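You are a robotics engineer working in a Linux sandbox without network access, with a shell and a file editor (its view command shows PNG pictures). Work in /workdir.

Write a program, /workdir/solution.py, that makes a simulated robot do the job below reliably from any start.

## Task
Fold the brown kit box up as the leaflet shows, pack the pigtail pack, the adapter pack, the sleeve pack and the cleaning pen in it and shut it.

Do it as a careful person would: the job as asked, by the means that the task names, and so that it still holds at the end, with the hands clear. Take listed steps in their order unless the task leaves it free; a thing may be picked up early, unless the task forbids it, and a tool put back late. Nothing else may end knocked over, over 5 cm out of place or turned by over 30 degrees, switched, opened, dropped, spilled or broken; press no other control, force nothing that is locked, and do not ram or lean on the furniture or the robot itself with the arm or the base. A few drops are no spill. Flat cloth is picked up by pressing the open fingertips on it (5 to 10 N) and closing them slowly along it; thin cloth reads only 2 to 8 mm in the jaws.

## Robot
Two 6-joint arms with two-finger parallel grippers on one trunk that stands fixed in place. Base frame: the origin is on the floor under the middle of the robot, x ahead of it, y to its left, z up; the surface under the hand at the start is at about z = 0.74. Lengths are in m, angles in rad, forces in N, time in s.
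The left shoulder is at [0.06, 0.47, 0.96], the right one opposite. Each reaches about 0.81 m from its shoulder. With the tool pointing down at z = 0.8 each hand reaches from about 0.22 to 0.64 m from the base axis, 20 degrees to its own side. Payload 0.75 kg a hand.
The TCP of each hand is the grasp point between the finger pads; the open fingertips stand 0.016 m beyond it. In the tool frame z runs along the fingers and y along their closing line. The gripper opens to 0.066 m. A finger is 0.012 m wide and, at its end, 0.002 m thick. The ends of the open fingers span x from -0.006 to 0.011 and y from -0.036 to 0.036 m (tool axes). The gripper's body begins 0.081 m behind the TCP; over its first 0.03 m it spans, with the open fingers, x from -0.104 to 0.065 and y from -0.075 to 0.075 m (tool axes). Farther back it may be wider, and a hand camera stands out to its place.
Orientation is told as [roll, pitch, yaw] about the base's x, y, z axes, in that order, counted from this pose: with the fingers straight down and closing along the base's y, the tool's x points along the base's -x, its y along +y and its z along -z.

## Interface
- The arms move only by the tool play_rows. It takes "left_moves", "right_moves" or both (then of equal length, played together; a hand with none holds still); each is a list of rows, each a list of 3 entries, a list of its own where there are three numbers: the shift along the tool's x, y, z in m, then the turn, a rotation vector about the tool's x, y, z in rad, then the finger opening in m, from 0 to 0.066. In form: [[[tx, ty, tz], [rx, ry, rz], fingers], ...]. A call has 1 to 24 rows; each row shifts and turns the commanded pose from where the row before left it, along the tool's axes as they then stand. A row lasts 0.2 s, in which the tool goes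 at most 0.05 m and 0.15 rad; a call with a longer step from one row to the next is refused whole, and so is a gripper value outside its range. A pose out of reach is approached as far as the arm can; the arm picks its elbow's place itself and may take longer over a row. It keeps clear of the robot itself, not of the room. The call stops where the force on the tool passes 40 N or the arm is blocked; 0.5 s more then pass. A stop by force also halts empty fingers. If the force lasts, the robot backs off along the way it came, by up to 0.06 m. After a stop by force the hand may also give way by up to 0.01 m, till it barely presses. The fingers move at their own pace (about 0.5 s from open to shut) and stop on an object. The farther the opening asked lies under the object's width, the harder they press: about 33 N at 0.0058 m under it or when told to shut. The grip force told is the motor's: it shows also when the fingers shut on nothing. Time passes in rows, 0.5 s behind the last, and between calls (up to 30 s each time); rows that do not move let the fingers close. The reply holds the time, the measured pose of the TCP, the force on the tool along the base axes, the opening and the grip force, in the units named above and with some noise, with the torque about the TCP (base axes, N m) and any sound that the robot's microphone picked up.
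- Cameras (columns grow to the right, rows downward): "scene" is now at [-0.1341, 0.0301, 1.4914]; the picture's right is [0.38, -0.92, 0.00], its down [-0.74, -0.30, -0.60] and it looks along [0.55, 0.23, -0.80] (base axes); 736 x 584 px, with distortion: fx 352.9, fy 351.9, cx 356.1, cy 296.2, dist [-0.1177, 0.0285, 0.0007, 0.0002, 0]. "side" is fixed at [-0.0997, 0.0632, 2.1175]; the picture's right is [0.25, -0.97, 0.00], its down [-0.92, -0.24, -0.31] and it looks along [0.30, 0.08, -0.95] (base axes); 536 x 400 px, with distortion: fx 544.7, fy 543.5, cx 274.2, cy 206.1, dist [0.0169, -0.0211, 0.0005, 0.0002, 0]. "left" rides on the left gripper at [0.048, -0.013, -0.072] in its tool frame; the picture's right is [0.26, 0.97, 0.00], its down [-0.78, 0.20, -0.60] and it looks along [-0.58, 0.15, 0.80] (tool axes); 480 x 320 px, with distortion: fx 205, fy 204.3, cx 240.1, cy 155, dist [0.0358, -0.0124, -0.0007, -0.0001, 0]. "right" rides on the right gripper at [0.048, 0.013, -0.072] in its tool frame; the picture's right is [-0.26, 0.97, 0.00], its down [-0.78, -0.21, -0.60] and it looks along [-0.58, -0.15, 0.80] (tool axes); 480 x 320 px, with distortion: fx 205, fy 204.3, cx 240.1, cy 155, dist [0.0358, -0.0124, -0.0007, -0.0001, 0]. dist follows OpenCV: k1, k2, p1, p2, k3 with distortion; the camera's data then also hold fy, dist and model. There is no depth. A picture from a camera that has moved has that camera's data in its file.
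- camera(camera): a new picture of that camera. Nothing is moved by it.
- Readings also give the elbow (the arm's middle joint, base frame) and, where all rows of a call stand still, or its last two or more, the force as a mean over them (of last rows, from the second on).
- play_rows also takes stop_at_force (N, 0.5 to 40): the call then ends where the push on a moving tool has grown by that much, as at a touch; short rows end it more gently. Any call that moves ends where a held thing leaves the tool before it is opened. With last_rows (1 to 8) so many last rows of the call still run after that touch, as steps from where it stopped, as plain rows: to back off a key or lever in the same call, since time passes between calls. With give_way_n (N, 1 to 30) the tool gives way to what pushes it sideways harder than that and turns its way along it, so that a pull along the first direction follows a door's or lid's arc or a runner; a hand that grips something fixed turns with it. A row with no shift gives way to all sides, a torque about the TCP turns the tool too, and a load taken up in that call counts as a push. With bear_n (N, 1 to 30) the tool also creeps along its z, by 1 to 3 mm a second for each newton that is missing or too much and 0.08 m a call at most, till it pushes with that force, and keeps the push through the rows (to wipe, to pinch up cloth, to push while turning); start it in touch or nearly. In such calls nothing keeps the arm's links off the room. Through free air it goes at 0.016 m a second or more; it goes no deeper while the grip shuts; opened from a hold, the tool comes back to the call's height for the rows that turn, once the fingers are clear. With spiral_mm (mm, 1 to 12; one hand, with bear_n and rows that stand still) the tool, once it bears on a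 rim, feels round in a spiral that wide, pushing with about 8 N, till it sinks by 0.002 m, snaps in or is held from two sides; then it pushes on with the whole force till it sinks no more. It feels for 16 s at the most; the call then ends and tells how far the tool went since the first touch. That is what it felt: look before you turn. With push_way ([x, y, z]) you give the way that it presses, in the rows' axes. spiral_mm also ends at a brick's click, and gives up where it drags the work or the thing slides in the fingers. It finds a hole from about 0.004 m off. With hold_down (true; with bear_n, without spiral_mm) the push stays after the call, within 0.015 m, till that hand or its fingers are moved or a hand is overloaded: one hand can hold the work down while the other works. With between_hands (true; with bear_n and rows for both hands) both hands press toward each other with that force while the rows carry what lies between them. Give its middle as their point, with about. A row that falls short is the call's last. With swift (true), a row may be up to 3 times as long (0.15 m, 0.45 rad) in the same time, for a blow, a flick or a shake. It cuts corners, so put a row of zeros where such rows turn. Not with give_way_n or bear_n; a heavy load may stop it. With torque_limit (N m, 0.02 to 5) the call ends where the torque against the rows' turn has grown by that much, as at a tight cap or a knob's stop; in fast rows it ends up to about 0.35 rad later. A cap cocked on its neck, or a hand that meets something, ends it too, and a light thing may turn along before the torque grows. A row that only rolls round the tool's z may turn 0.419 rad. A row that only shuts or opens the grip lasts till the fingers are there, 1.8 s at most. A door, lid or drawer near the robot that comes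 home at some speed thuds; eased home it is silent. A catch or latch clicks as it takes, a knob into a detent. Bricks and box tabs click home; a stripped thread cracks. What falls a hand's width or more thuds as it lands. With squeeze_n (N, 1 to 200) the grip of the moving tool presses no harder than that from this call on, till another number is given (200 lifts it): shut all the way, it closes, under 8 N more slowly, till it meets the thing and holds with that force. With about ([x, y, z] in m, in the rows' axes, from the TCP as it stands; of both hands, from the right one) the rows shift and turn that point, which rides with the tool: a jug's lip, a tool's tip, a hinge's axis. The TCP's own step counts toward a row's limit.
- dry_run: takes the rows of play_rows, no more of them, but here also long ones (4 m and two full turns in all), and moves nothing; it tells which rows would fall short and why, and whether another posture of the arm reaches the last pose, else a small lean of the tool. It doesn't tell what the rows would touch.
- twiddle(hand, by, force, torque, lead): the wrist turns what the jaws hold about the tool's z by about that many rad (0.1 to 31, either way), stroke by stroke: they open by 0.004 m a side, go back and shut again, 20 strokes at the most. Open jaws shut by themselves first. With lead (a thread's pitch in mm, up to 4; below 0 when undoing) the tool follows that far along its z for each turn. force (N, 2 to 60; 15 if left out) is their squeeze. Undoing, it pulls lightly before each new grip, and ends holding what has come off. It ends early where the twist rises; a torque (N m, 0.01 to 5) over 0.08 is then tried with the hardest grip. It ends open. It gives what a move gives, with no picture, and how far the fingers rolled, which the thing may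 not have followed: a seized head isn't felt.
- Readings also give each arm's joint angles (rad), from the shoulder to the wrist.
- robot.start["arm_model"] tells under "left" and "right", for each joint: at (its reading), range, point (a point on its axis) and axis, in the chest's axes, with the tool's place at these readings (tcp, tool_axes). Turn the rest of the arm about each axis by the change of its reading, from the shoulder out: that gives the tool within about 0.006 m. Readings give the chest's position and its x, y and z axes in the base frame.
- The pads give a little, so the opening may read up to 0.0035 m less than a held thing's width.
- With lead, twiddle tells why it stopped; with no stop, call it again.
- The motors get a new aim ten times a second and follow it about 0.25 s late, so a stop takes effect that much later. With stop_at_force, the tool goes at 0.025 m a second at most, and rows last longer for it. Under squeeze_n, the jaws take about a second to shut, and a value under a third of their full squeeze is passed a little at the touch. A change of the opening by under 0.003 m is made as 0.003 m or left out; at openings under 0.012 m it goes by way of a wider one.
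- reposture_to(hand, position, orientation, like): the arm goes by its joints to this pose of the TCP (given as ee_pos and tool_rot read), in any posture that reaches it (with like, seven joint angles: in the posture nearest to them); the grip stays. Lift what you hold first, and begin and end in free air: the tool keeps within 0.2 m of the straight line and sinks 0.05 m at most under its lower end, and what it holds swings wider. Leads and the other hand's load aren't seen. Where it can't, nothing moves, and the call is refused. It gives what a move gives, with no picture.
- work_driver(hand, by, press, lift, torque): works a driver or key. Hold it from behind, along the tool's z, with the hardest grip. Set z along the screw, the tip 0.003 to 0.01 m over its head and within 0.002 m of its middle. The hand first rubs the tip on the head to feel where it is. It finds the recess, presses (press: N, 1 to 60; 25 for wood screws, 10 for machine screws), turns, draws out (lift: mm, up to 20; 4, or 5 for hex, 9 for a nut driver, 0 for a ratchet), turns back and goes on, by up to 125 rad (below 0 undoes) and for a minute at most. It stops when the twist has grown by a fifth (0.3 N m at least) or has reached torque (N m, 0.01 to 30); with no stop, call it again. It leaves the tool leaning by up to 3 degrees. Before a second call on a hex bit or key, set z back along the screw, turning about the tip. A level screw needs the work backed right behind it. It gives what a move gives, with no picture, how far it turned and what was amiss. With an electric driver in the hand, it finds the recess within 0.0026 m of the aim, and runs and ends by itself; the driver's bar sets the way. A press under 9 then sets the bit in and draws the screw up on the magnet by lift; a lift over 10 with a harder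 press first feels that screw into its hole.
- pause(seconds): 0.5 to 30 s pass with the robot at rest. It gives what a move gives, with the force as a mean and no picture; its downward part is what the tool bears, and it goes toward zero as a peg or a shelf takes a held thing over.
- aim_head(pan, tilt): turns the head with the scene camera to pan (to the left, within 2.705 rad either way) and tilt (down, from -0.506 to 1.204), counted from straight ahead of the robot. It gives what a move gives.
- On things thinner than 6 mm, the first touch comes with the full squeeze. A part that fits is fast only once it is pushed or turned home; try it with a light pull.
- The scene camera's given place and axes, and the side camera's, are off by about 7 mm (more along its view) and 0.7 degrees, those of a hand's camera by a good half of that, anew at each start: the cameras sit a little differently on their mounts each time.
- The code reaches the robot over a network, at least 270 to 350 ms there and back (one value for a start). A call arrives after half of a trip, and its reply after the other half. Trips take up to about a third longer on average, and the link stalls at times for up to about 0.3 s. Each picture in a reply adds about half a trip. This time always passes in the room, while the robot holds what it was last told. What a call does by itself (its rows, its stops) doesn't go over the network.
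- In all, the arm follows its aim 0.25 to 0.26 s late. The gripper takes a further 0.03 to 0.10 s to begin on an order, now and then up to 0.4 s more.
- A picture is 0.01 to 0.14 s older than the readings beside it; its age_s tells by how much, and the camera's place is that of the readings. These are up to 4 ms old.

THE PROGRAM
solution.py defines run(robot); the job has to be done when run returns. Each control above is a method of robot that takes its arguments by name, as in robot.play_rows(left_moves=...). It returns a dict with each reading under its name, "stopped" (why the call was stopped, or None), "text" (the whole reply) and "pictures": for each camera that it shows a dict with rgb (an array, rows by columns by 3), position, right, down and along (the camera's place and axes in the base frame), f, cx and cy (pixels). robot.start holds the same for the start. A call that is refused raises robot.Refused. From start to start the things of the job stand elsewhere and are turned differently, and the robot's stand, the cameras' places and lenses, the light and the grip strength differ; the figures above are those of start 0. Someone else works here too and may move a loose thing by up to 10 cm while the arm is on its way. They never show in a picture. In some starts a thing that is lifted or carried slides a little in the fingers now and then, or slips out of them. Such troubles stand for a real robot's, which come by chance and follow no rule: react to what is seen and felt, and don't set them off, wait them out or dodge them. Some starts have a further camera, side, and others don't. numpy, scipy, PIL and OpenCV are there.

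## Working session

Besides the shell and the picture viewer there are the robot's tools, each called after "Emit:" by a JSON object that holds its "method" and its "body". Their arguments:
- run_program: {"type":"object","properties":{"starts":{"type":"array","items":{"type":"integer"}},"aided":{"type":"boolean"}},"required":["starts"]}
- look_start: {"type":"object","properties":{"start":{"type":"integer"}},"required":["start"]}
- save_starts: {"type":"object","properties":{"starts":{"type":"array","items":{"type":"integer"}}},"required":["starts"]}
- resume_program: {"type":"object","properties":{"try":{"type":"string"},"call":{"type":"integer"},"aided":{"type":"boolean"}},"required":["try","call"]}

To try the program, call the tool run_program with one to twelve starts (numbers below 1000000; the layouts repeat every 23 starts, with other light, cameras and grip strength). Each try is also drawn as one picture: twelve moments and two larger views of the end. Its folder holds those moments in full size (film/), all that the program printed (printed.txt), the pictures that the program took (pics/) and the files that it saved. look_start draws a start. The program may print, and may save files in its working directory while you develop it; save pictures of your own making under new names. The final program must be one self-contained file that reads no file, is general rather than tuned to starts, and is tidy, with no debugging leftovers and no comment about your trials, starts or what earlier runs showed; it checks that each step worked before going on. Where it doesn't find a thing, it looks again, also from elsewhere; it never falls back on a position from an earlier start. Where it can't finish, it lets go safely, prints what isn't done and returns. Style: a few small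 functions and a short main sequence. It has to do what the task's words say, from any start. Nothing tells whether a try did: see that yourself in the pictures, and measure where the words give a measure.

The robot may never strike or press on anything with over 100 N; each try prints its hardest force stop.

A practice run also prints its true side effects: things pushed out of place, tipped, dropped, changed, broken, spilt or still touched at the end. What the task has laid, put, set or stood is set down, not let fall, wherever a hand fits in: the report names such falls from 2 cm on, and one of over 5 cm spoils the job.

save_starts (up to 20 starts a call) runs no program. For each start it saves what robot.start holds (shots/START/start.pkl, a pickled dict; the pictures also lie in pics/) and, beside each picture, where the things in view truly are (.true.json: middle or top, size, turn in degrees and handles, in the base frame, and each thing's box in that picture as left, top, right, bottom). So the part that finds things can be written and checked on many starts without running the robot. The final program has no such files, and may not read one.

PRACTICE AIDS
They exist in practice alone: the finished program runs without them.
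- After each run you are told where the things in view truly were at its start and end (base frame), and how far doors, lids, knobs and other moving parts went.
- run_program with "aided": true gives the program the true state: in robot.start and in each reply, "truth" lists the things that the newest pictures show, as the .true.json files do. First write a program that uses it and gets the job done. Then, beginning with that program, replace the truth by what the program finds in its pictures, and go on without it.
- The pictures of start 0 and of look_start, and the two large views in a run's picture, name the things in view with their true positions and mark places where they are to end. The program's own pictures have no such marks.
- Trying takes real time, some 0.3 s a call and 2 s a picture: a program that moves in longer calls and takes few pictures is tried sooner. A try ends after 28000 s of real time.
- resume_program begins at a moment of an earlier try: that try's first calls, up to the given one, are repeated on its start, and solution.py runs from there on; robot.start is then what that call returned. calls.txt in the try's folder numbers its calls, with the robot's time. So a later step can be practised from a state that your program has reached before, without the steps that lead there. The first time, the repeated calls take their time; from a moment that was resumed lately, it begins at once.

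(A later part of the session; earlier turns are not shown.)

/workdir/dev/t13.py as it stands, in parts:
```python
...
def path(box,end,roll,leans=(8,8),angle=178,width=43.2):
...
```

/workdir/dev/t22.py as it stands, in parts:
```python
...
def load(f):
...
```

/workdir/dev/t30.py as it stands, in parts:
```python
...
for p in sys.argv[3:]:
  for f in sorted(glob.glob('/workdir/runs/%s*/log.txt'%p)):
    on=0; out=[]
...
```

View /workdir/runs/130_start218/film.png

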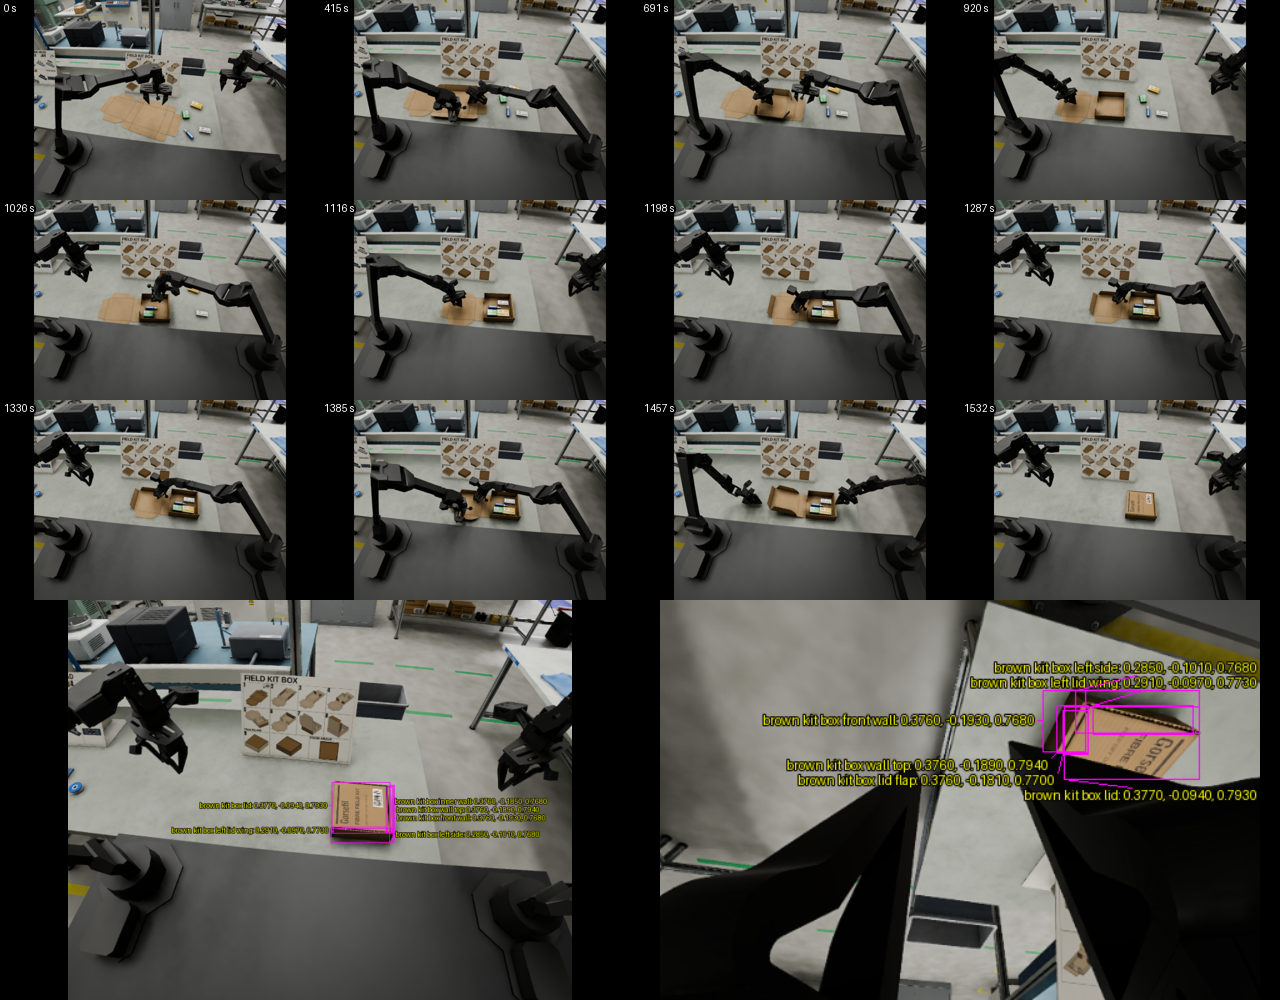

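```bash
cd /workdir; cat > dev/t41.py <<'E'
import sys,glob,json,os,numpy as np,cv2
tiles=[]
for d in sorted(glob.glob('/workdir/runs/%s_*'%sys.argv[1])):
    times=[float(l.split()[1]) for l in open(d+'/calls.txt') if 'camera' in l]
    pics=[p for p in sorted(glob.glob(d+'/pics/*.png'),key=lambda p:int(os.path.basename(p).split('_')[0])) if '/000_' not in p]
    P=[(t,p) for t,p in zip(times[-len(pics):],pics) if 'scene' in p]
    T=P[-1][0]
    for t,p in (min(P,key=lambda x:abs(x[0]-(T-100))),P[-1]):
        j=json.load(open(p[:-4]+'.json')); im=cv2.imread(p)
        v=np.array([0.375,-0.10,0.77])-j['position']; z=v@j['along']
        u=int(j['cx']+j['f']*(v@j['right'])/z); w=int(j['cy']+j['f']*(v@j['down'])/z)
        c=cv2.resize(im[w-65:w+65,u-65:u+65],(260,260),interpolation=cv2.INTER_CUBIC)
        c=np.clip(255*(c/255.)**0.7,0,255).astype(np.uint8)
        cv2.putText(c,'%s %d'%(d.split('start')[1],t),(3,14),0,.5,(0,0,255),1); tiles.append(c)
while len(tiles)%6: tiles.append(0*tiles[0])
cv2.imwrite('/workdir/dev/a.png',np.vstack([np.hstack(tiles[i:i+6]) for i in range(0,len(tiles),6)]))
E
python3 dev/t41.py 130; for d in runs/130_*; do echo $d click=$(grep -c click $d/calls.txt) thud=$(grep -c thud $d/calls.txt) left=$(grep -ci "slip\|left the tool\|leaves" $d/calls.txt); done; head -5 runs/130_start218/calls.txt | cut -c1-300
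```

```text
runs/130_start209 click=0 thud=0 left=0
runs/130_start210 click=0 thud=0 left=0
runs/130_start212 click=0 thud=0 left=0
runs/130_start213 click=0 thud=0 left=0
runs/130_start214 click=0 thud=0 left=0
runs/130_start215 click=0 thud=0 left=0
runs/130_start216 click=0 thud=0 left=0
runs/130_start217 click=0 thud=0 left=0
runs/130_start218 click=0 thud=0 left=0
runs/130_start220 click=0 thud=0 left=0
runs/130_start221 click=0 thud=0 left=0
runs/130_start222 click=0 thud=0 left=0
1 2.7 s play_rows
2 4.1 s aim_head
3 4.4 s camera
4 5.6 s camera
5 9.0 s play_rows
```

View /workdir/dev/a.png

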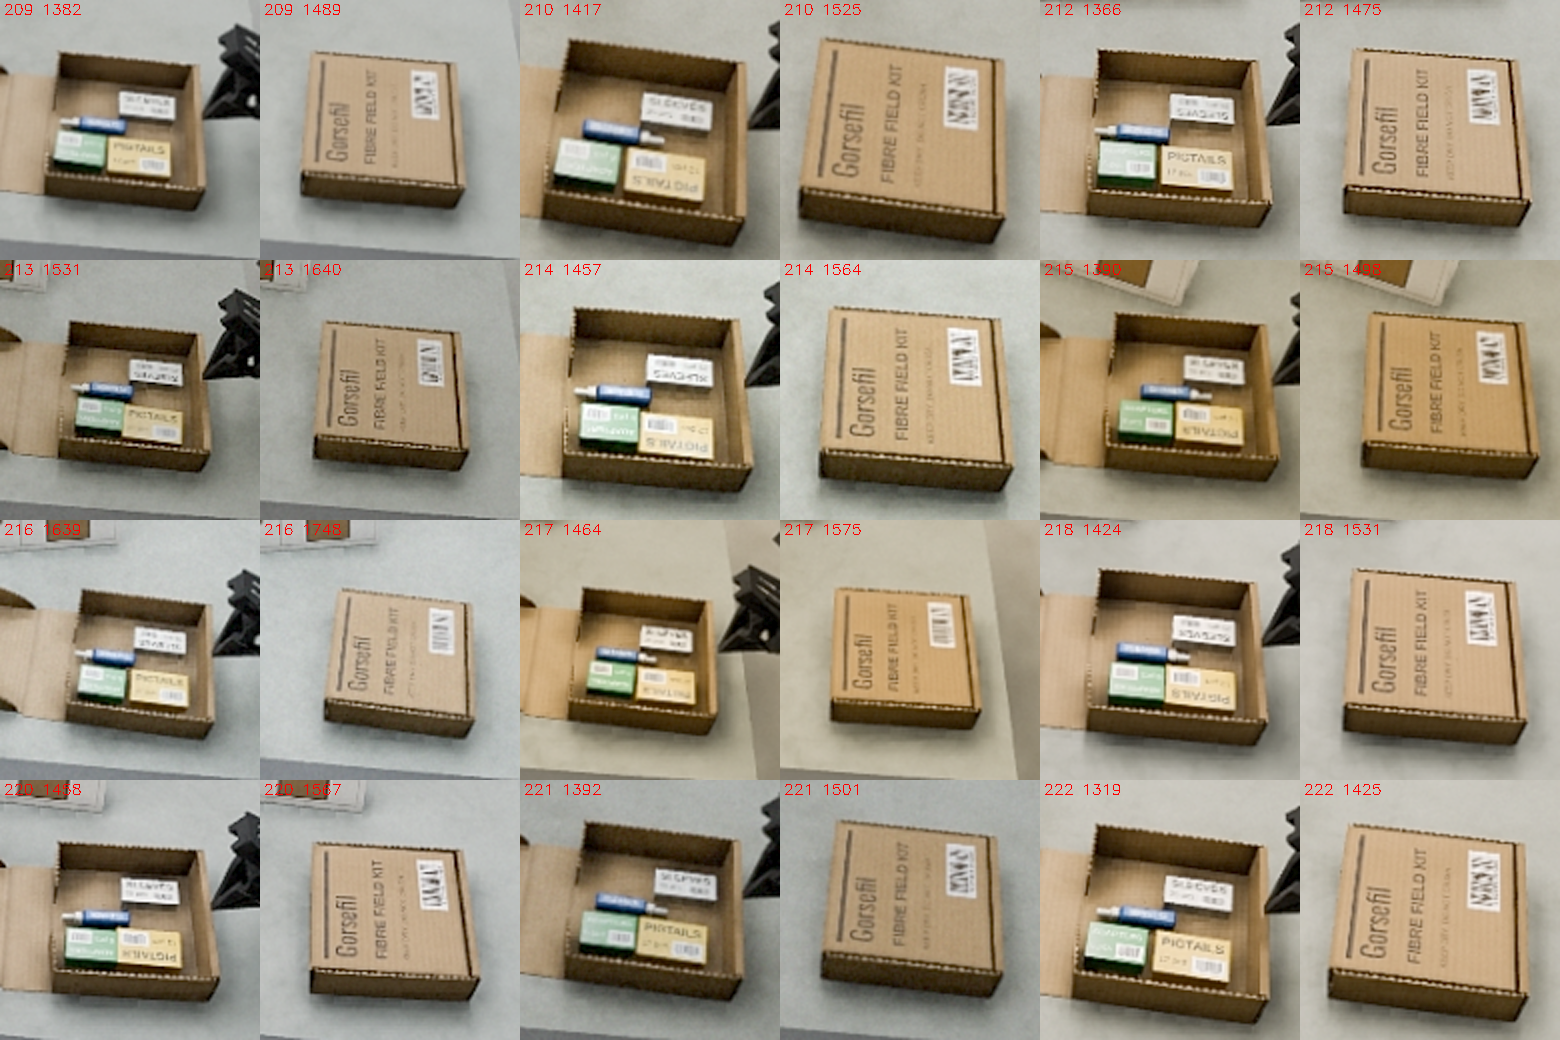

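```bash
cd /workdir; cat src/70_pack.py; cat src/58_room.py
```

```text
# ---------------------------------------------------------------- packing

SLOTS = {"pigtail pack": (-36, -30), "adapter pack": (-38, 51), "sleeve pack": (44, -32), "cleaning pen": (8, 28)}


def sight_items(rig, names, arm=None):
    """How well each of some items fits on the table beside the box in a new picture, and its pose."""
    view = rig.look(arm)
    plan = Plan(view, clutter(rig, view))
    return plan.find(names, off_edge(rig, plan.grid) > -0.03)


def loose(rig):
    return [name for name in ITEMS if name not in rig.packed]


def find_items(rig):
    """Look for the loose items with the head, and from several places with a hand for those that the head doesn't see."""
    for arm in rig.arms:
        aside(rig, arm)
    found = sight_items(rig, loose(rig))
    hidden = [name for name, (score, _) in found.items() if score < 0.3]
    for x, y, spin in ((0.27, -0.15, 180), (0.27, -0.28, 150), (0.27, 0, -170), (0.4, -0.15, 180), (0.4, -0.3, 150)):
        if any(found[name][0] < 0.45 for name in hidden):
            rig.go(rig.right, frame(tool(spin, 15, spin + 180), (x, y, 0.96)), wait=1)
            closer = sight_items(rig, loose(rig), rig.right)
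            found.update({name: closer[name] for name in hidden if closer[name][0] > found[name][0]})
    rig.items = {name: pose for name, (score, pose) in found.items() if score > 0.15}
    debug('items', {n[:3]: p.round(3) for n, p in rig.items.items()})


def off_walls(rig, pose):
    """How far the edges of fingers that reach into the tray are from its front wall and its back ears."""
    tip, *edges = place(np.linalg.solve(rig.box, pose), [(0, 0, TIP), (-0.023, 0, -0.033), (0.023, 0, -0.033)])
    return 0.078 - max(abs(y) for _, y, _ in edges) if np.abs(tip).max() < 0.09 else 1


def plan_carry(rig, name, targets):
    """The best way to take an item to one of some poses: the arm, the opening, the grasp on the item and the pose at the end."""
    item, ways = on_table(*rig.items[name]), []
    choices = product(rig.arms, targets, (0, 180), (20, -20, 0, 27, -27), (0, 9, -9), (0, 0.015, -0.015), (0.02, 0.01))
    for arm, target, spin, lean, tilt, along, gap in choices:
        grip = min(ITEMS[name][1] / 1000 + gap, OPEN)
        grasp = tip_at((along, 0, 0.006), tool(spin, lean))
        tilted = hinge(X, Z * 0.006, np.radians(tilt)) @ grasp
        fingers = place(item, [(along + x, s * (grip / 2 + 0.01), 0) for s in (-1, 1) for x in (-0.008, 0.008)])
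        margin = min(room(rig, arm, np.array([item @ tilted, target @ grasp]), grip).min(), off_items(rig, fingers, name).min() + 0.006,
                     off_walls(rig, target @ grasp))
        if margin > 0:
            cost = (abs(between(item, target)[2]) / 1000 - min(margin, 0.01) + abs(tilt) / 3000 + abs(along) / 5 + abs(lean) / 30000
                    - gap / 5 + 0.002 * (arm is rig.left))
            ways.append((cost, arm, grip, tilted, target @ grasp))
    for _, arm, grip, grasp, end in sorted(ways, key=lambda way: way[0]):
        if all(map(arm.at_ease, (raised(backed(item @ grasp, 0.075), 110), item @ grasp, raised(end, 85), end))):
            return arm, grip, grasp, end
    return None


def holds(arm, name):
    return -0.006 < arm.width - ITEMS[name][1] / 1000 < 0.004


def draw_nearer(rig, name):
    """Press on an item that no grasp reaches, by its near edge if need be, and draw it a little toward where the hands reach well."""
    middle = np.r_[rig.items[name][:2], TABLE + ITEMS[name][2] / 1000 + 0.002]
    ways = [0.05 * heading(bearing) for bearing in range(0, 360, 15)]
    way = min(ways, key=lambda way: np.linalg.norm((middle + way)[:2] - (0.38, -0.13)) - min(off_items(rig, middle + way, name), 0.04) / 2)
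    tops = middle + np.outer((0, 0.2, 0.4, 0.6), way)
    for top, arm in product(tops[off_item(name, rig.items[name], tops) < -0.007], (rig.right, rig.left)):
        rotation, lead = reaching(rig, arm, (top, top + way)), 7 * (0.4 * unit(way) - Z)
        if rotation is not None:
            aside(rig, other(rig, arm))
            hop(rig, arm, tip_at(top + 0.015 * Z, rotation), 0)
            press(rig, arm, tip_at(top, rotation), 7)
            rig.move({arm: [Mark(tip_at(top, rotation), lead), Mark(tip_at(top + way, rotation), lead)]}, 0.008, wait=1)
            snap(rig, 'drawn', arm)
            return aside(rig, arm)
    raise Failed(f"the {name} is out of reach")


def pick(rig, name, targets):
    """Grip an item after a close look, or else draw it nearer; gives the arm and the pose in which it sets the item on a target, or None."""
    for _ in range(3):
        way, before = plan_carry(rig, name, targets), rig.items[name]
        if way is None:
            return draw_nearer(rig, name)
        arm, grip, grasp, end = way
        aside(rig, other(rig, arm))
        hop(rig, arm, backed(on_table(*before) @ grasp, 0.075), grip, 110)
        score, rig.items[name] = sight_items(rig, loose(rig), arm)[name]
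        if score < 0.15:
            return None
        moved = between(on_table(*before), on_table(*rig.items[name]))
        rig.items[name][2] = before[2] + (moved[2] + np.pi / 2) % np.pi - np.pi / 2
        start = on_table(*rig.items[name]) @ grasp
        if np.linalg.norm(moved[3:]) < 0.015 and abs(rig.items[name][2] - before[2]) < 0.25 and room(rig, arm, start, grip) > -0.002:
            if rig.move({arm: [backed(start, 0.03), start]}, 0.015, wait=1):
                snap(rig, 'at item', arm, on_table(*rig.items[name]))
                set_grip(rig, arm, 0, 12)
                snap(rig, 'gripped', arm, on_table(*rig.items[name]))
                if holds(arm, name):
                    return arm, end
            return release(rig, arm, grip)


def carry(rig, name, targets):
    """Pick an item up and set it down at one of some poses, or back if the box is moved meanwhile. Tells whether it is in the tray."""
    picked = pick(rig, name, targets)
    if picked is None:
        return False
    (arm, end), start = picked, picked[0].goal
    over = rig.move({arm: [raised(start, 85), raised(end, 85)]}, 0.025)
    if holds(arm, name):
        way = [raised(end, 25), end] if over and locate(rig) < 0.012 else [raised(start, 85), raised(start, 25), start]
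        rig.move({arm: way}, 0.012, wait=1)
    snap(rig, 'put', arm)
    inside = np.abs(between(rig.box, arm.pose)[3:5]).max() < 0.085
    release(rig, arm, ITEMS[name][1] / 1000 + 0.008)
    return inside


def slots(rig, name):
    return [rig.box @ frame(turn(Z * yaw), np.r_[SLOTS[name], 3] / 1000) for yaw in (np.pi / 2, -np.pi / 2)]


def outline(name, poses):
    """Points round an item that lies at each x, y and yaw."""
    half = np.add(ITEMS[name][:2], (40 * (name == "cleaning pen"), 0)) / 2000
    rim = np.array([(x * half[0], y * half[1], 0) for x, y in product((-1, 0, 1), repeat=2)])
    return np.array([place(on_table(*pose), rim) for pose in np.reshape(poses, (-1, 3))])


def off_strip(box, points, half, end):
    """How far points are from a strip along the box that ends at some y."""
    x, y, _ = np.moveaxis(place(np.linalg.inv(box), points), -1, 0)
    return np.maximum(np.abs(x) - half, end - y)


def off_work(stations, points):
    """How far points are from the blank where it is folded, and from the hands that work on its front at the last of those places."""
    strips = [(box, half, end) for box in stations for half, end in ((0.165, -0.17), (0.105, -0.22))]
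    strips += [(stations[-1], 0.105, -0.26), (stations[-1] @ frame(position=-0.015 * X), 0.035, -0.3)]
    return np.min([off_strip(box, points, half, end) for box, half, end in strips], 0)


def free_spots(rig, name, stations, least):
    """Some poses on the table for an item that are out of the way by at least some margin."""
    poses = np.array(list(product(np.arange(0.26, 0.63, 0.015), np.arange(-0.3, 0.25, 0.015), np.arange(4) * np.pi / 4)))
    points = outline(name, poses)
    margin = np.min([off_work(stations, points) - 0.005, off_work([rig.box], points) + 0.045, off_items(rig, points, name) - 0.02,
                     off_leaflet(rig, points) - 0.03, off_edge(rig, points) - 0.015], 0).min(1)
    margin = np.minimum(margin, 0.62 - np.min([np.linalg.norm(poses[:, :2] - arm.points[1, :2], axis=1) for arm in rig.arms], 0))
    cost = np.linalg.norm(poses[:, :2] - (0.38, -0.13), axis=1) / 20 - np.minimum(margin, 0.012)
    debug('   spots', name, [(poses[k].round(3), margin[k].round(3)) for k in np.argsort(cost)[:2]])
    return [on_table(*poses[k]) @ frame(turn(Z * half)) for k in np.argsort(cost)[:4] if margin[k] > least for half in (0, np.pi)]


def clear_table(rig):
    """Move the items that lie where the blank is to be folded."""
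    stations = [station(rig, site, True) for site in (side_site(rig, "far"), side_site(rig, "near"), front_site(rig))]
    find_items(rig)
    for _ in range(8):
        blocking = sorted((off_work(stations, outline(name, pose)).min(), name) for name, pose in rig.items.items())
        moves = [(name, spots) for gap, name in blocking if gap < 0 and (spots := free_spots(rig, name, stations, max(gap, -0.012)))]
        debug('blocking', [(round(g, 3), n) for g, n in blocking if g < 0], [(n, s[0][:2, 3]) for n, s in moves])
        if not moves:
            break
        carry(rig, *moves[0])
        find_items(rig)
    aside(rig, rig.right)


def pack_one(rig):
    """Slide the tray to where the right hand reaches into it, and put the nearest item in."""
    site = Site(0.34, 0.07, [(rig.right, spot(np.eye(4), (0, 51, 9), tool(90, 20, 90)), OPEN)])
    locate(rig)
    if off_site(rig, site) > 0.02:
        aside(rig, rig.right)
        bring(rig, site, rear_hold(rig, site), WALL_TOP)
        rig.items = {}
    if not rig.items:
        find_items(rig)
    require(rig.items, "not found: " + ", ".join(loose(rig)))
    name = max(rig.items, key=lambda name: rig.items[name][1])
    if carry(rig, name, slots(rig, name)):
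        rig.packed.add(name)
        del rig.items[name]
    else:
        rig.items = {}


def pack(rig):
    """Put the items in, and look that none is left on the table."""
    rig.items = {}
    for _ in range(14):
        if loose(rig):
            pack_one(rig)
    aside(rig, rig.right)
    things(rig)
    if not loose(rig):
        rig.packed -= {name for name, (score, _) in sight_items(rig, ITEMS).items() if score > 0.3}
    require(not loose(rig), "not packed: " + ", ".join(loose(rig)))


# ---------------------------------------------------------------- room to work in

def off_leaflet(rig, points):
    """How far points are in front of the leaflet or beside it."""
    behind, aside, up = np.moveaxis(place(np.linalg.inv(rig.leaflet), points), -1, 0)
    return np.maximum(0.577 * up - behind, np.abs(aside) - 0.21)


def off_edge(rig, points):
    """How far points are inside the table's edges."""
    return (rig.edges[:, 3] - points @ rig.edges[:, :3].T).min(-1)


def give(arm, poses, push):
    """How far an arm's soft first joint yields to a push along the fingers' closing line."""
    radius = (poses[..., :3, 3] - arm.points[0]) * (1, 1, 0)
    return push * np.abs(np.cross(radius, poses[..., :3, 1]) @ Z) * np.linalg.norm(radius, axis=-1) / STIFFNESS[0]


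def room(rig, arm, poses, grip=OPEN, push=0):
    """For tool poses, the least margin to the arm's reach and give, the robot's platform, the leaflet and the table's edge."""
    points = hand_points(poses, grip)
    sunk = 0 if grip else 0.06  # shut fingers are there to press, and for that the command lies lower
    platform = (points[..., ::2] - PLATFORM - (0.005, sunk)).max(-1)
    wrist = poses[..., :3, 3] - 0.2 * poses[..., :3, 2] - arm.points[1]
    reach = 0.594 + np.minimum(wrist[..., 2], 0) / 3 - np.linalg.norm(wrist, axis=-1)
    return np.min([reach, 0.065 - give(arm, poses, push), platform.min(-1),
                   off_leaflet(rig, points).min(-1) - 0.005, off_edge(rig, points[..., 0, :]) + 0.01], 0)


def reaching(rig, arm, points, *wanted):
    """A wanted attitude, or else the most upright one, in which the shut fingertips reach some points from above; or None."""
    for rotation in (*wanted, *(tool(spin, lean, spin) for lean in (0, 15, -15, 25, -30, 35, 45, 55) for spin in (0, 25, -25, 50, -50))):
        poses = np.array([tip_at(point + up * Z, rotation) for point in points for up in (0, 0.08)])
        if room(rig, arm, poses, 0).min() > 0 and all(arm.posture(pose) is not None for pose in poses):
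            return rotation
    return None


def off_item(name, pose, points):
    """How far points are from an item, seen from above."""
    length, width, _ = ITEMS[name]
    local = np.abs(place(np.linalg.inv(on_table(*pose)), points)[..., :2])
    return (local - (length / 2000 + 0.02 * (name == "cleaning pen"), width / 2000)).max(-1)


def off_items(rig, points, but=None):
    return np.min([np.ones(points.shape[:-1])] + [off_item(name, pose, points) for name, pose in rig.items.items() if name != but], 0)


class Site(NamedTuple):
    """Near where the box is to lie, and what has to be reached there: each an arm, its pose on the box, its opening and maybe its push."""
    x: float
    y: float
    hands: list

    def room(self, rig, boxes):
        return np.min([room(rig, arm, boxes @ pose, *rest) for arm, pose, *rest in self.hands], 0)


def misfit(rig, site, boxes):
    """How far poses of the box are from a site; much more where the hands lack room, the floor is off the table or the card meets something."""
    card = np.vstack([place(pose, SLABS[name][0][:len(PANELS[name][3])]) for name, pose in panel_poses(np.eye(4), rig.folds).items()])
    points = card @ np.swapaxes(boxes[:, :3, :3], 1, 2) + boxes[:, None, :3, 3]
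    platform = np.where(card[:, 2] > 0.015, points[..., 0] - PLATFORM[0], 1)
    clear = np.minimum(np.minimum(platform, off_leaflet(rig, points)).min(1), off_edge(rig, points[:, :4]).min(1) + 0.015)
    distance = np.linalg.norm(boxes[:, :2, 3] - (site.x, site.y), axis=1)
    return distance + 12 * np.maximum(0.003 - clear, 0) + 6 * np.maximum(0.008 - site.room(rig, boxes), 0)


def station(rig, site, turning=False):
    """The pose for the box that serves a site best."""
    shifts = np.array(list(product(np.arange(-0.08, 0.101, 0.005), np.arange(-0.22, 0.061, 0.01), [0])))
    found = []
    for yaw in np.radians(np.arange(-20, 36, 5)) if turning else [yaw_of(rig.box)]:
        boxes = np.tile(on_table(site.x, site.y, yaw), (len(shifts), 1, 1))
        boxes[:, :3, 3] += shifts
        cost = misfit(rig, site, boxes) + 0.15 * (abs(yaw) + abs(yaw - yaw_of(rig.box)) / 2) + 0.6 * max(yaw - np.pi / 6, 0)
        found.append((cost.min(), boxes[cost.argmin()]))
    best = min(found, key=lambda choice: choice[0])[1]
    debug("station", site.x, site.y, best[:2, 3], np.degrees(yaw_of(best)).round(), round(float(site.room(rig, best)), 3))
    return best


def off_site(rig, site, turning=False):
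    """How much better the box could lie for a site, counted at most as the way that it would have to go."""
    best = station(rig, site, turning)
    (now, then), way = misfit(rig, site, np.array([rig.box, best])), between(rig.box, best)
    return min(now - then, np.linalg.norm(way[3:]) + 0.3 * abs(way[2]))
```

```bash
cd /workdir; cat src/60_fold.py; head -40 src/10_geom.py; cat dev/at.py
```

```text
# ---------------------------------------------------------------- folding a panel that lies flat

def crease_frame(box, name, along=0):
    """The frame on the table under a flat panel's hinge, with x across the panel."""
    _, point, bearing, _ = PANELS[name]
    return box @ frame(turn(Z * np.radians(bearing)), np.r_[point, 0] / 1000) @ frame(position=Y * along / 1000)


def sprung_back(angle):
    """The angle that a crease keeps after it was bent to an angle."""
    return 0.57 * (angle - 11)


def finger(base, attitude, x, z, lean=5, push=(0, 0, 0), grip=56, outer=1):
    """The mark for the outer (or the inner) fingertip at a point of a crease's frame, leant from an attitude toward the hinge."""
    rotation = turn(Y * np.radians(lean)) @ attitude
    return pushing(spot(base, (x, 0, z), rotation, outer * grip / 2 * np.sign(rotation[0, 1])), base, push, grip / 1000)


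def at_edge(arm, name, width, spin, along=0, roll=0, lean=5):
    """What a site has to leave room for if a panel is to be lifted there."""
    return arm, finger(crease_frame(np.eye(4), name, along), tool(spin, roll, -spin), width + 8, 0, lean).pose, 0.056, 11


def stroke(rig, arm, base, attitude, lean, width, angle, force, push):
    """Bear on a panel's edge with one finger and carry it up without a halt. Tells whether the finger still feels it."""
    mark, outside = partial(finger, base, attitude, lean=lean), arm.goal
    seat = [mark(width, -0.5, push=(-part * force, 0, -3)) for part in (0, 1)]
    work(rig, arm, [Mark(frame(position=-0.0125 * Z) @ outside, -3 * Z), *seat], 4, wait=1)
    shift = np.clip(1000 * (place(arm.pose, Z * TIP) - place(arm.goal, Z * TIP)) @ base[:3, 0] + 1.5, -10, 0)
    snap(rig, 'seated gf %.1f shift %.1f' % (arm.grip_force, shift), arm, base, ())
    arc = np.linspace(0, angle, angle // 4)[1:]
    work(rig, arm, [mark(width * cos(a) + shift, width * sin(a), push=(-np.interp(a, (22, 36), (force, push)), 0, 0)) for a in arc], 8)
    kept = arm.grip_force > 0.6
    snap(rig, 'lifted gf %.1f' % arm.grip_force, arm, base, ())
    clear = frame(position=Z * (width * sin(angle) - 12) / 1000) @ outside
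    work(rig, arm, [mark(width * cos(angle) + shift, width * sin(angle)), clear, outside], 10)
    return kept


def lift(rig, arm, name, width, attitude, along=0, angle=44, lean=5, clear=9, push=6):
    """Lift a panel's edge so that its crease sets a little; the other hand holds the box down."""
    here = Site(*rig.box[:2, 3], rig.site.hands)
    for force in (10.7, 11, 12, 12, 14, 14):
        brace(rig, other(rig, arm), crease_frame(rig.box, name))
        locate(rig)
        base = crease_frame(rig.box, name, along)
        hop(rig, arm, finger(base, attitude, width + clear, 12, lean).pose, 0.056)
        if stroke(rig, arm, base, attitude, lean, width, angle, force, push):
            return snap(rig, 'set', arm, base)
        rig.go(arm, raised(arm.goal, 85))
        bring(rig, here, rig.holder, within=0.01)
    raise Failed(f"the {name} could not be lifted")


def push_over(rig, arm, base, width, attitude, angle, leans):
    """Get a finger under a lifted panel and push it round its hinge. Tells whether the finger felt it when about upright."""
    mark = partial(finger, base, attitude)

    def under(a, force=3):
        radius = width - min(0.3 * a, 11)
        x, z = radius * cos(a) + 1.5 * sin(a), 1.5 + radius * sin(a) - 1.5 * cos(a)
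        push = -force * sin(a) - np.interp(a, (30, 60), (6, 0)) * (force > 0), 0, force * cos(a) * (a > 10)
        return mark(x, max(z, 3), np.interp(a, (0, angle), leans), push)

    angles = np.linspace(0, angle, angle // 8)
    arc, upright = [under(a) for a in angles], np.sum(angles + leans[1] < 125)
    work(rig, arm, [mark(width + 10, 3, leans[0]), mark(width, 2, leans[0], (0, 0, -2))] + arc[:upright], 8, wait=1)
    felt = arm.grip_force > 0.35
    snap(rig, 'upright gf %.1f' % arm.grip_force, arm, base, ())
    if felt:
        work(rig, arm, arc[upright:] + [under(angle, 9)] * (angle > 160), 8, wait=1)
    snap(rig, 'folded gf %.1f' % arm.grip_force, arm, base)
    start = angle if felt else angles[upright - 1]
    work(rig, arm, [under(a, 0) for a in np.linspace(start, 0.5 * angle, 6)] + [mark(width * cos(0.5 * angle) + 22, width - 8, leans[0])], 12)
    return felt


def fold(rig, arm, name, width, spin, angle, along=(0, 0), roll=0, leans=(8, 8)):
    """Lift a flat panel at one place along its crease, and push it over at another."""
    def pushed():
        return push_over(rig, arm, crease_frame(rig.box, name, along[1]), width, tool(spin + half, roll, -spin), angle, leans)

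    ajar, half = name in rig.folds, handy(arm, finger(crease_frame(rig.box, name), tool(spin), width, 0).pose)
    if ajar:
        hop(rig, arm, finger(crease_frame(rig.box, name, along[1]), tool(spin + half), width + 10, 12).pose, 0.056)
    if not (ajar and pushed()):
        lift(rig, arm, name, width, tool(spin + half), along[0])
        rig.folds[name] = 20
        locate(rig)
        require(pushed(), f"the {name} slipped off the finger")
    rig.folds[name] = sprung_back(angle)
    aside(rig, arm)
    snap(rig, name, arm)


# ---------------------------------------------------------------- sides and ears

FRONT_END = Hold("right", (0, -178, 6), tool(-10, 38, 80), 16)
FLOOR_FRONT = Hold("right", (0, -72, 6), tool(-10, 38, 80))
FLOOR_BACK = Hold("left", (0, 72, 6), tool(-20, 38, -110))
BACK_WALL = Hold("left", (70, 120, 6), tool(0, 20, -90), 14)


def rear_hold(rig, site):
    """The left hand's hold behind the tray: on the lid, but nearer where the lid is or will be under the robot's platform."""
    boxes = rig.box, station(rig, site, True)
    free = [point for point in ((0, 230, 6), (55, 190, 6)) if all(place(box, np.divide(point, 1000))[0] > 0.25 for box in boxes)]
    return Hold("left", free[0] if free else (55, 125, 6), tool(0, 25, -90), 14)


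def settle(rig, site, holder, in_front, within=0.007):
    """Hold the box down at a site; from afar it is first brought there with one hand behind the tray and one in front."""
    locate(rig)
    way = between(rig.box, station(rig, site, True))
    if np.linalg.norm(way[3:]) > 0.05 or abs(way[2]) > np.radians(6):
        aside(rig, rig.right)
        bring(rig, site, rear_hold(rig, site), in_front)
        aside(rig, rig.left)
    bring(rig, site, holder, within=within)


def side_site(rig, end):
    """Where a side is raised: by the left hand, or else by the right where only that has room."""
    s, x = ENDS[end], 0.372 - 0.027 * ENDS[end]
    usual = Site(x, 0.195, [at_edge(rig.left, end + " side", 53, 90 * s, 20 * s), FLOOR_FRONT.on(rig)])
    swapped = Site(x, 0.195, [at_edge(rig.right, end + " side", 68, -90 * s, -20 * s), FLOOR_BACK.on(rig)])
    return max(usual, swapped, key=lambda site: min(site.room(rig, station(rig, site, True)), 0))


def place_blank(rig):
    bring(rig, side_site(rig, "far"), FRONT_END, BACK_WALL)


def raise_side(rig, end):
    site = side_site(rig, end)
    arm = site.hands[0][0]
    s, holds = (ENDS[end], (FLOOR_FRONT, rear_hold(rig, site))) if arm is rig.left else (-ENDS[end], (FLOOR_BACK, FRONT_END))
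    aside(rig, arm)
    bring(rig, site, *holds)
    fold(rig, arm, end + " side", 53.2, 90 * s, 140, (-20 * s, 20 * s))


def fold_ear(rig, arm, sx, sy, angle):
    """Sweep an ear round with one finger, then squeeze it toward its side so that it stays in."""
    def behind(a, upright, gap, grip, half=0):
        up, inward = np.array([sx * cos(upright), 0, sin(upright)]), np.array([-sx * sin(upright), 0, cos(upright)])
        way, back = cos(a) * sy * Y + sin(a) * inward, sin(a) * sy * Y - cos(a) * inward
        point = np.array([sx * 91.5, sy * 88.2, 1.5]) + 26 * up + 35 * way + gap * back
        return Mark(spot(rig.box, point, tool(sx * sy * min(a * 2 / 3, 90) + half, 5 * (sy < 0), -90), cos(half) * sy * grip / 2), grip=grip / 1000)

    half = handy(arm, *(behind(a, 72, 9, 40).pose for a in np.linspace(0, angle, 8)))
    hop(rig, arm, behind(0, 72, 33, 66, half).pose, OPEN)
    stages = np.array([(0, 72, 16, 66), (90, 72, 9, 62), (135, 78, 4, 40), (150, 86, 3, 26), (168, 90, 2, 13)])
    sweep = [behind(a, *(np.interp(a, stages[:, 0], s) for s in stages.T[1:]), half) for a in np.linspace(0, angle, angle // 11)]
    rig.move({arm: sweep}, 0.009, wait=1)
    snap(rig, 'ear', arm)
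    work(rig, arm, [sweep[-3], raised(sweep[-3].pose, 70)], 8)


def ear_is_in(rig, view, name):
    """Whether an ear is folded in: a far one then bares the table, and the top edge of a near one draws its line over the floor."""
    def pixels(x, ys, angle):
        points = np.array([(x, y, 1.5) for y in ys]) * (*np.sign(PANELS[name][1]), 1) / 1000
        return view.project(place(panel_poses(rig.box, {**rig.folds, name: angle})[name], points))

    def line(angle):
        edge = pixels(143, range(105, 128, 2), angle)
        across = np.arange(-2, 2.1, 0.5)[:, None] * unit(edge[-1] - edge[0])[::-1] * (1, -1)
        return np.median(np.ptp(np.log(sample(view.colour.sum(2), edge[:, None] + across) + 30), axis=1))

    debug('   ear', name, np.median(sample(card_map(view), pixels(120, range(120, 134), 0))).round(2), round(max(map(line, range(50, 106, 3))) - max(map(line, range(-6, 7, 3))), 2))
    if name.startswith("far"):
        return np.median(sample(card_map(view), pixels(120, range(120, 134), 0))) <= 0
    return max(map(line, range(50, 106, 3))) > max(map(line, range(-6, 7, 3))) - 0.1


def fold_ears(rig):
    ears = {f"{end} {part} ear": angle for part, angle in (("front", 122), ("back", 170)) for end in ENDS}
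    for name, angle in ears.items():
        sx, sy = np.sign(PANELS[name][1])
        site = Site(0.36, 0.195, [FRONT_END.on(rig), (rig.left, spot(np.eye(4), (131 * sx, 94 * sy, 15), tool(0, 5 * (sy < 0), -90)), OPEN)])
        if off_site(rig, site) > 0.02 or site.room(rig, rig.box) < 0.003 or rig.holder is not FRONT_END or not rig.right.push.any():
            aside(rig, rig.left)
            bring(rig, site, FRONT_END, rear_hold(rig, site))
        locate(rig)
        fold_ear(rig, rig.left, sx, sy, angle)
        rig.folds[name] = sprung_back(angle)
    withdraw(rig)
    snap(rig, 'ears', rig.left)
    locate(rig)
    view = rig.look()
    require(all(ear_is_in(rig, view, name) for name in ears), "an ear is not folded in")
"""Fold the kit box up from its flat blank, pack it and shut it.

The arms and cameras are first calibrated on the blank. Then, for each panel, the box is slid to where both hands have room,
one hand holds it down and the other folds. The head camera finds the box anew before each move. STEPS lists the job.
"""
import re
from contextlib import suppress
from functools import partial
from itertools import product
from typing import NamedTuple

import cv2
import numpy as np
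from scipy.ndimage import map_coordinates, uniform_filter1d
from scipy.optimize import least_squares
from scipy.spatial.transform import Rotation

TABLE = 0.74
CARD = 0.003
OPEN = 0.066
TIP = 0.017  # from the TCP to the fingertips
X, Y, Z = np.eye(3)


class Failed(Exception):
    """A step that did not work."""


def require(condition, fault):
    if not condition:
        raise Failed(fault)


# ---------------------------------------------------------------- geometry

def turn(vector):
    return cv2.Rodrigues(np.asarray(vector, float))[0]


def turn_of(rotation):
"""at.py RUN ncols time:cam ... : saved pictures by time; scene pictures are cropped about the box"""
from pv import *
from u import grid
ims=[]; runs={}
run=sys.argv[1]
for a in sys.argv[3:]:
    if ':' not in a: run=a; continue
    r=runs.setdefault(run,None) or Run(run); runs[run]=r
    t,cam=a.split(':'); cam=dict(s='scene',l='left',r='right',w='scene')[cam]
    v,b,f=r.at(float(t),cam); im=v.rgb[...,::-1].copy()
    if a[-1]=='s':
        c=v.project(C.place(b,(0,-.05,.04))); h=int(.21*v.focus[0]); x,y=np.maximum(c.astype(int)-(h,h*2//3),0)
        im=cv2.resize(im[y:y+h*4//3,x:x+2*h],(480,320),interpolation=cv2.INTER_CUBIC)
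    im=np.clip(255*(im/255)**.7,0,255).astype(np.uint8); cv2.putText(im,a,(4,14),0,.5,(0,255,255)); ims.append(im)
cv2.imwrite('a.png',grid(ims,int(sys.argv[2])))
```

```bash
cd /workdir; cat > dev/t42.py <<'E'
"""t42.py RUN t0 t1 ncols: scene pictures between two times, cropped about the work place"""
import sys,glob,json,os,numpy as np,cv2
tiles=[]; d=glob.glob('/workdir/runs/%s*'%sys.argv[1])[0]; n=int(sys.argv[4]); step=int((sys.argv+[1])[5])
times=[float(l.split()[1]) for l in open(d+'/calls.txt') if 'camera' in l]
pics=[p for p in sorted(glob.glob(d+'/pics/*.png'),key=lambda p:int(os.path.basename(p).split('_')[0])) if '/000_' not in p]
for t,p in [(t,p) for t,p in zip(times[-len(pics):],pics) if float(sys.argv[2])<=t<=float(sys.argv[3])][::step]:
    j=json.load(open(p[:-4]+'.json')); im=cv2.imread(p)
    if 'scene' in p:
        v=np.array([0.40,0.08,0.77])-j['position']; z=v@j['along']
        u=int(j['cx']+j['f']*(v@j['right'])/z); w=int(j['cy']+j['f']*(v@j['down'])/z); h=int(j['f']*.47)
        im=im[max(0,w-h*2//3):w+h*2//3,max(0,u-h):u+h]
    c=cv2.resize(im,(384,256),interpolation=cv2.INTER_CUBIC)
    c=np.clip(255*(c/255.)**0.7,0,255).astype(np.uint8)
    cv2.putText(c,'%d'%t,(3,14),0,.5,(0,0,255),1); tiles.append(c)
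while len(tiles)%n: tiles.append(0*tiles[0])
cv2.imwrite('/workdir/dev/a.png',np.vstack([np.hstack(tiles[i:i+n]) for i in range(0,len(tiles),n)])); print(len(tiles))
E
ls runs/130_start216/film runs/130_start209/film runs/130_start213/film; python3 dev/t42.py 130_start209 780 940 4
```

```text
runs/130_start209/film:
00_0s.png
01_427s.png
02_699s.png
03_892s.png
04_992s.png
05_1077s.png
06_1161s.png
07_1241s.png
08_1285s.png
09_1341s.png
10_1415s.png
11_1490s.png

runs/130_start213/film:
00_0s.png
01_613s.png
02_810s.png
03_1026s.png
04_1126s.png
05_1241s.png
06_1295s.png
07_1377s.png
08_1421s.png
09_1511s.png
10_1594s.png
11_1641s.png

runs/130_start216/film:
00_0s.png
01_663s.png
02_898s.png
03_1104s.png
04_1253s.png
05_1333s.png
06_1407s.png
07_1471s.png
08_1544s.png
09_1639s.png
10_1702s.png
11_1749s.png
16
```

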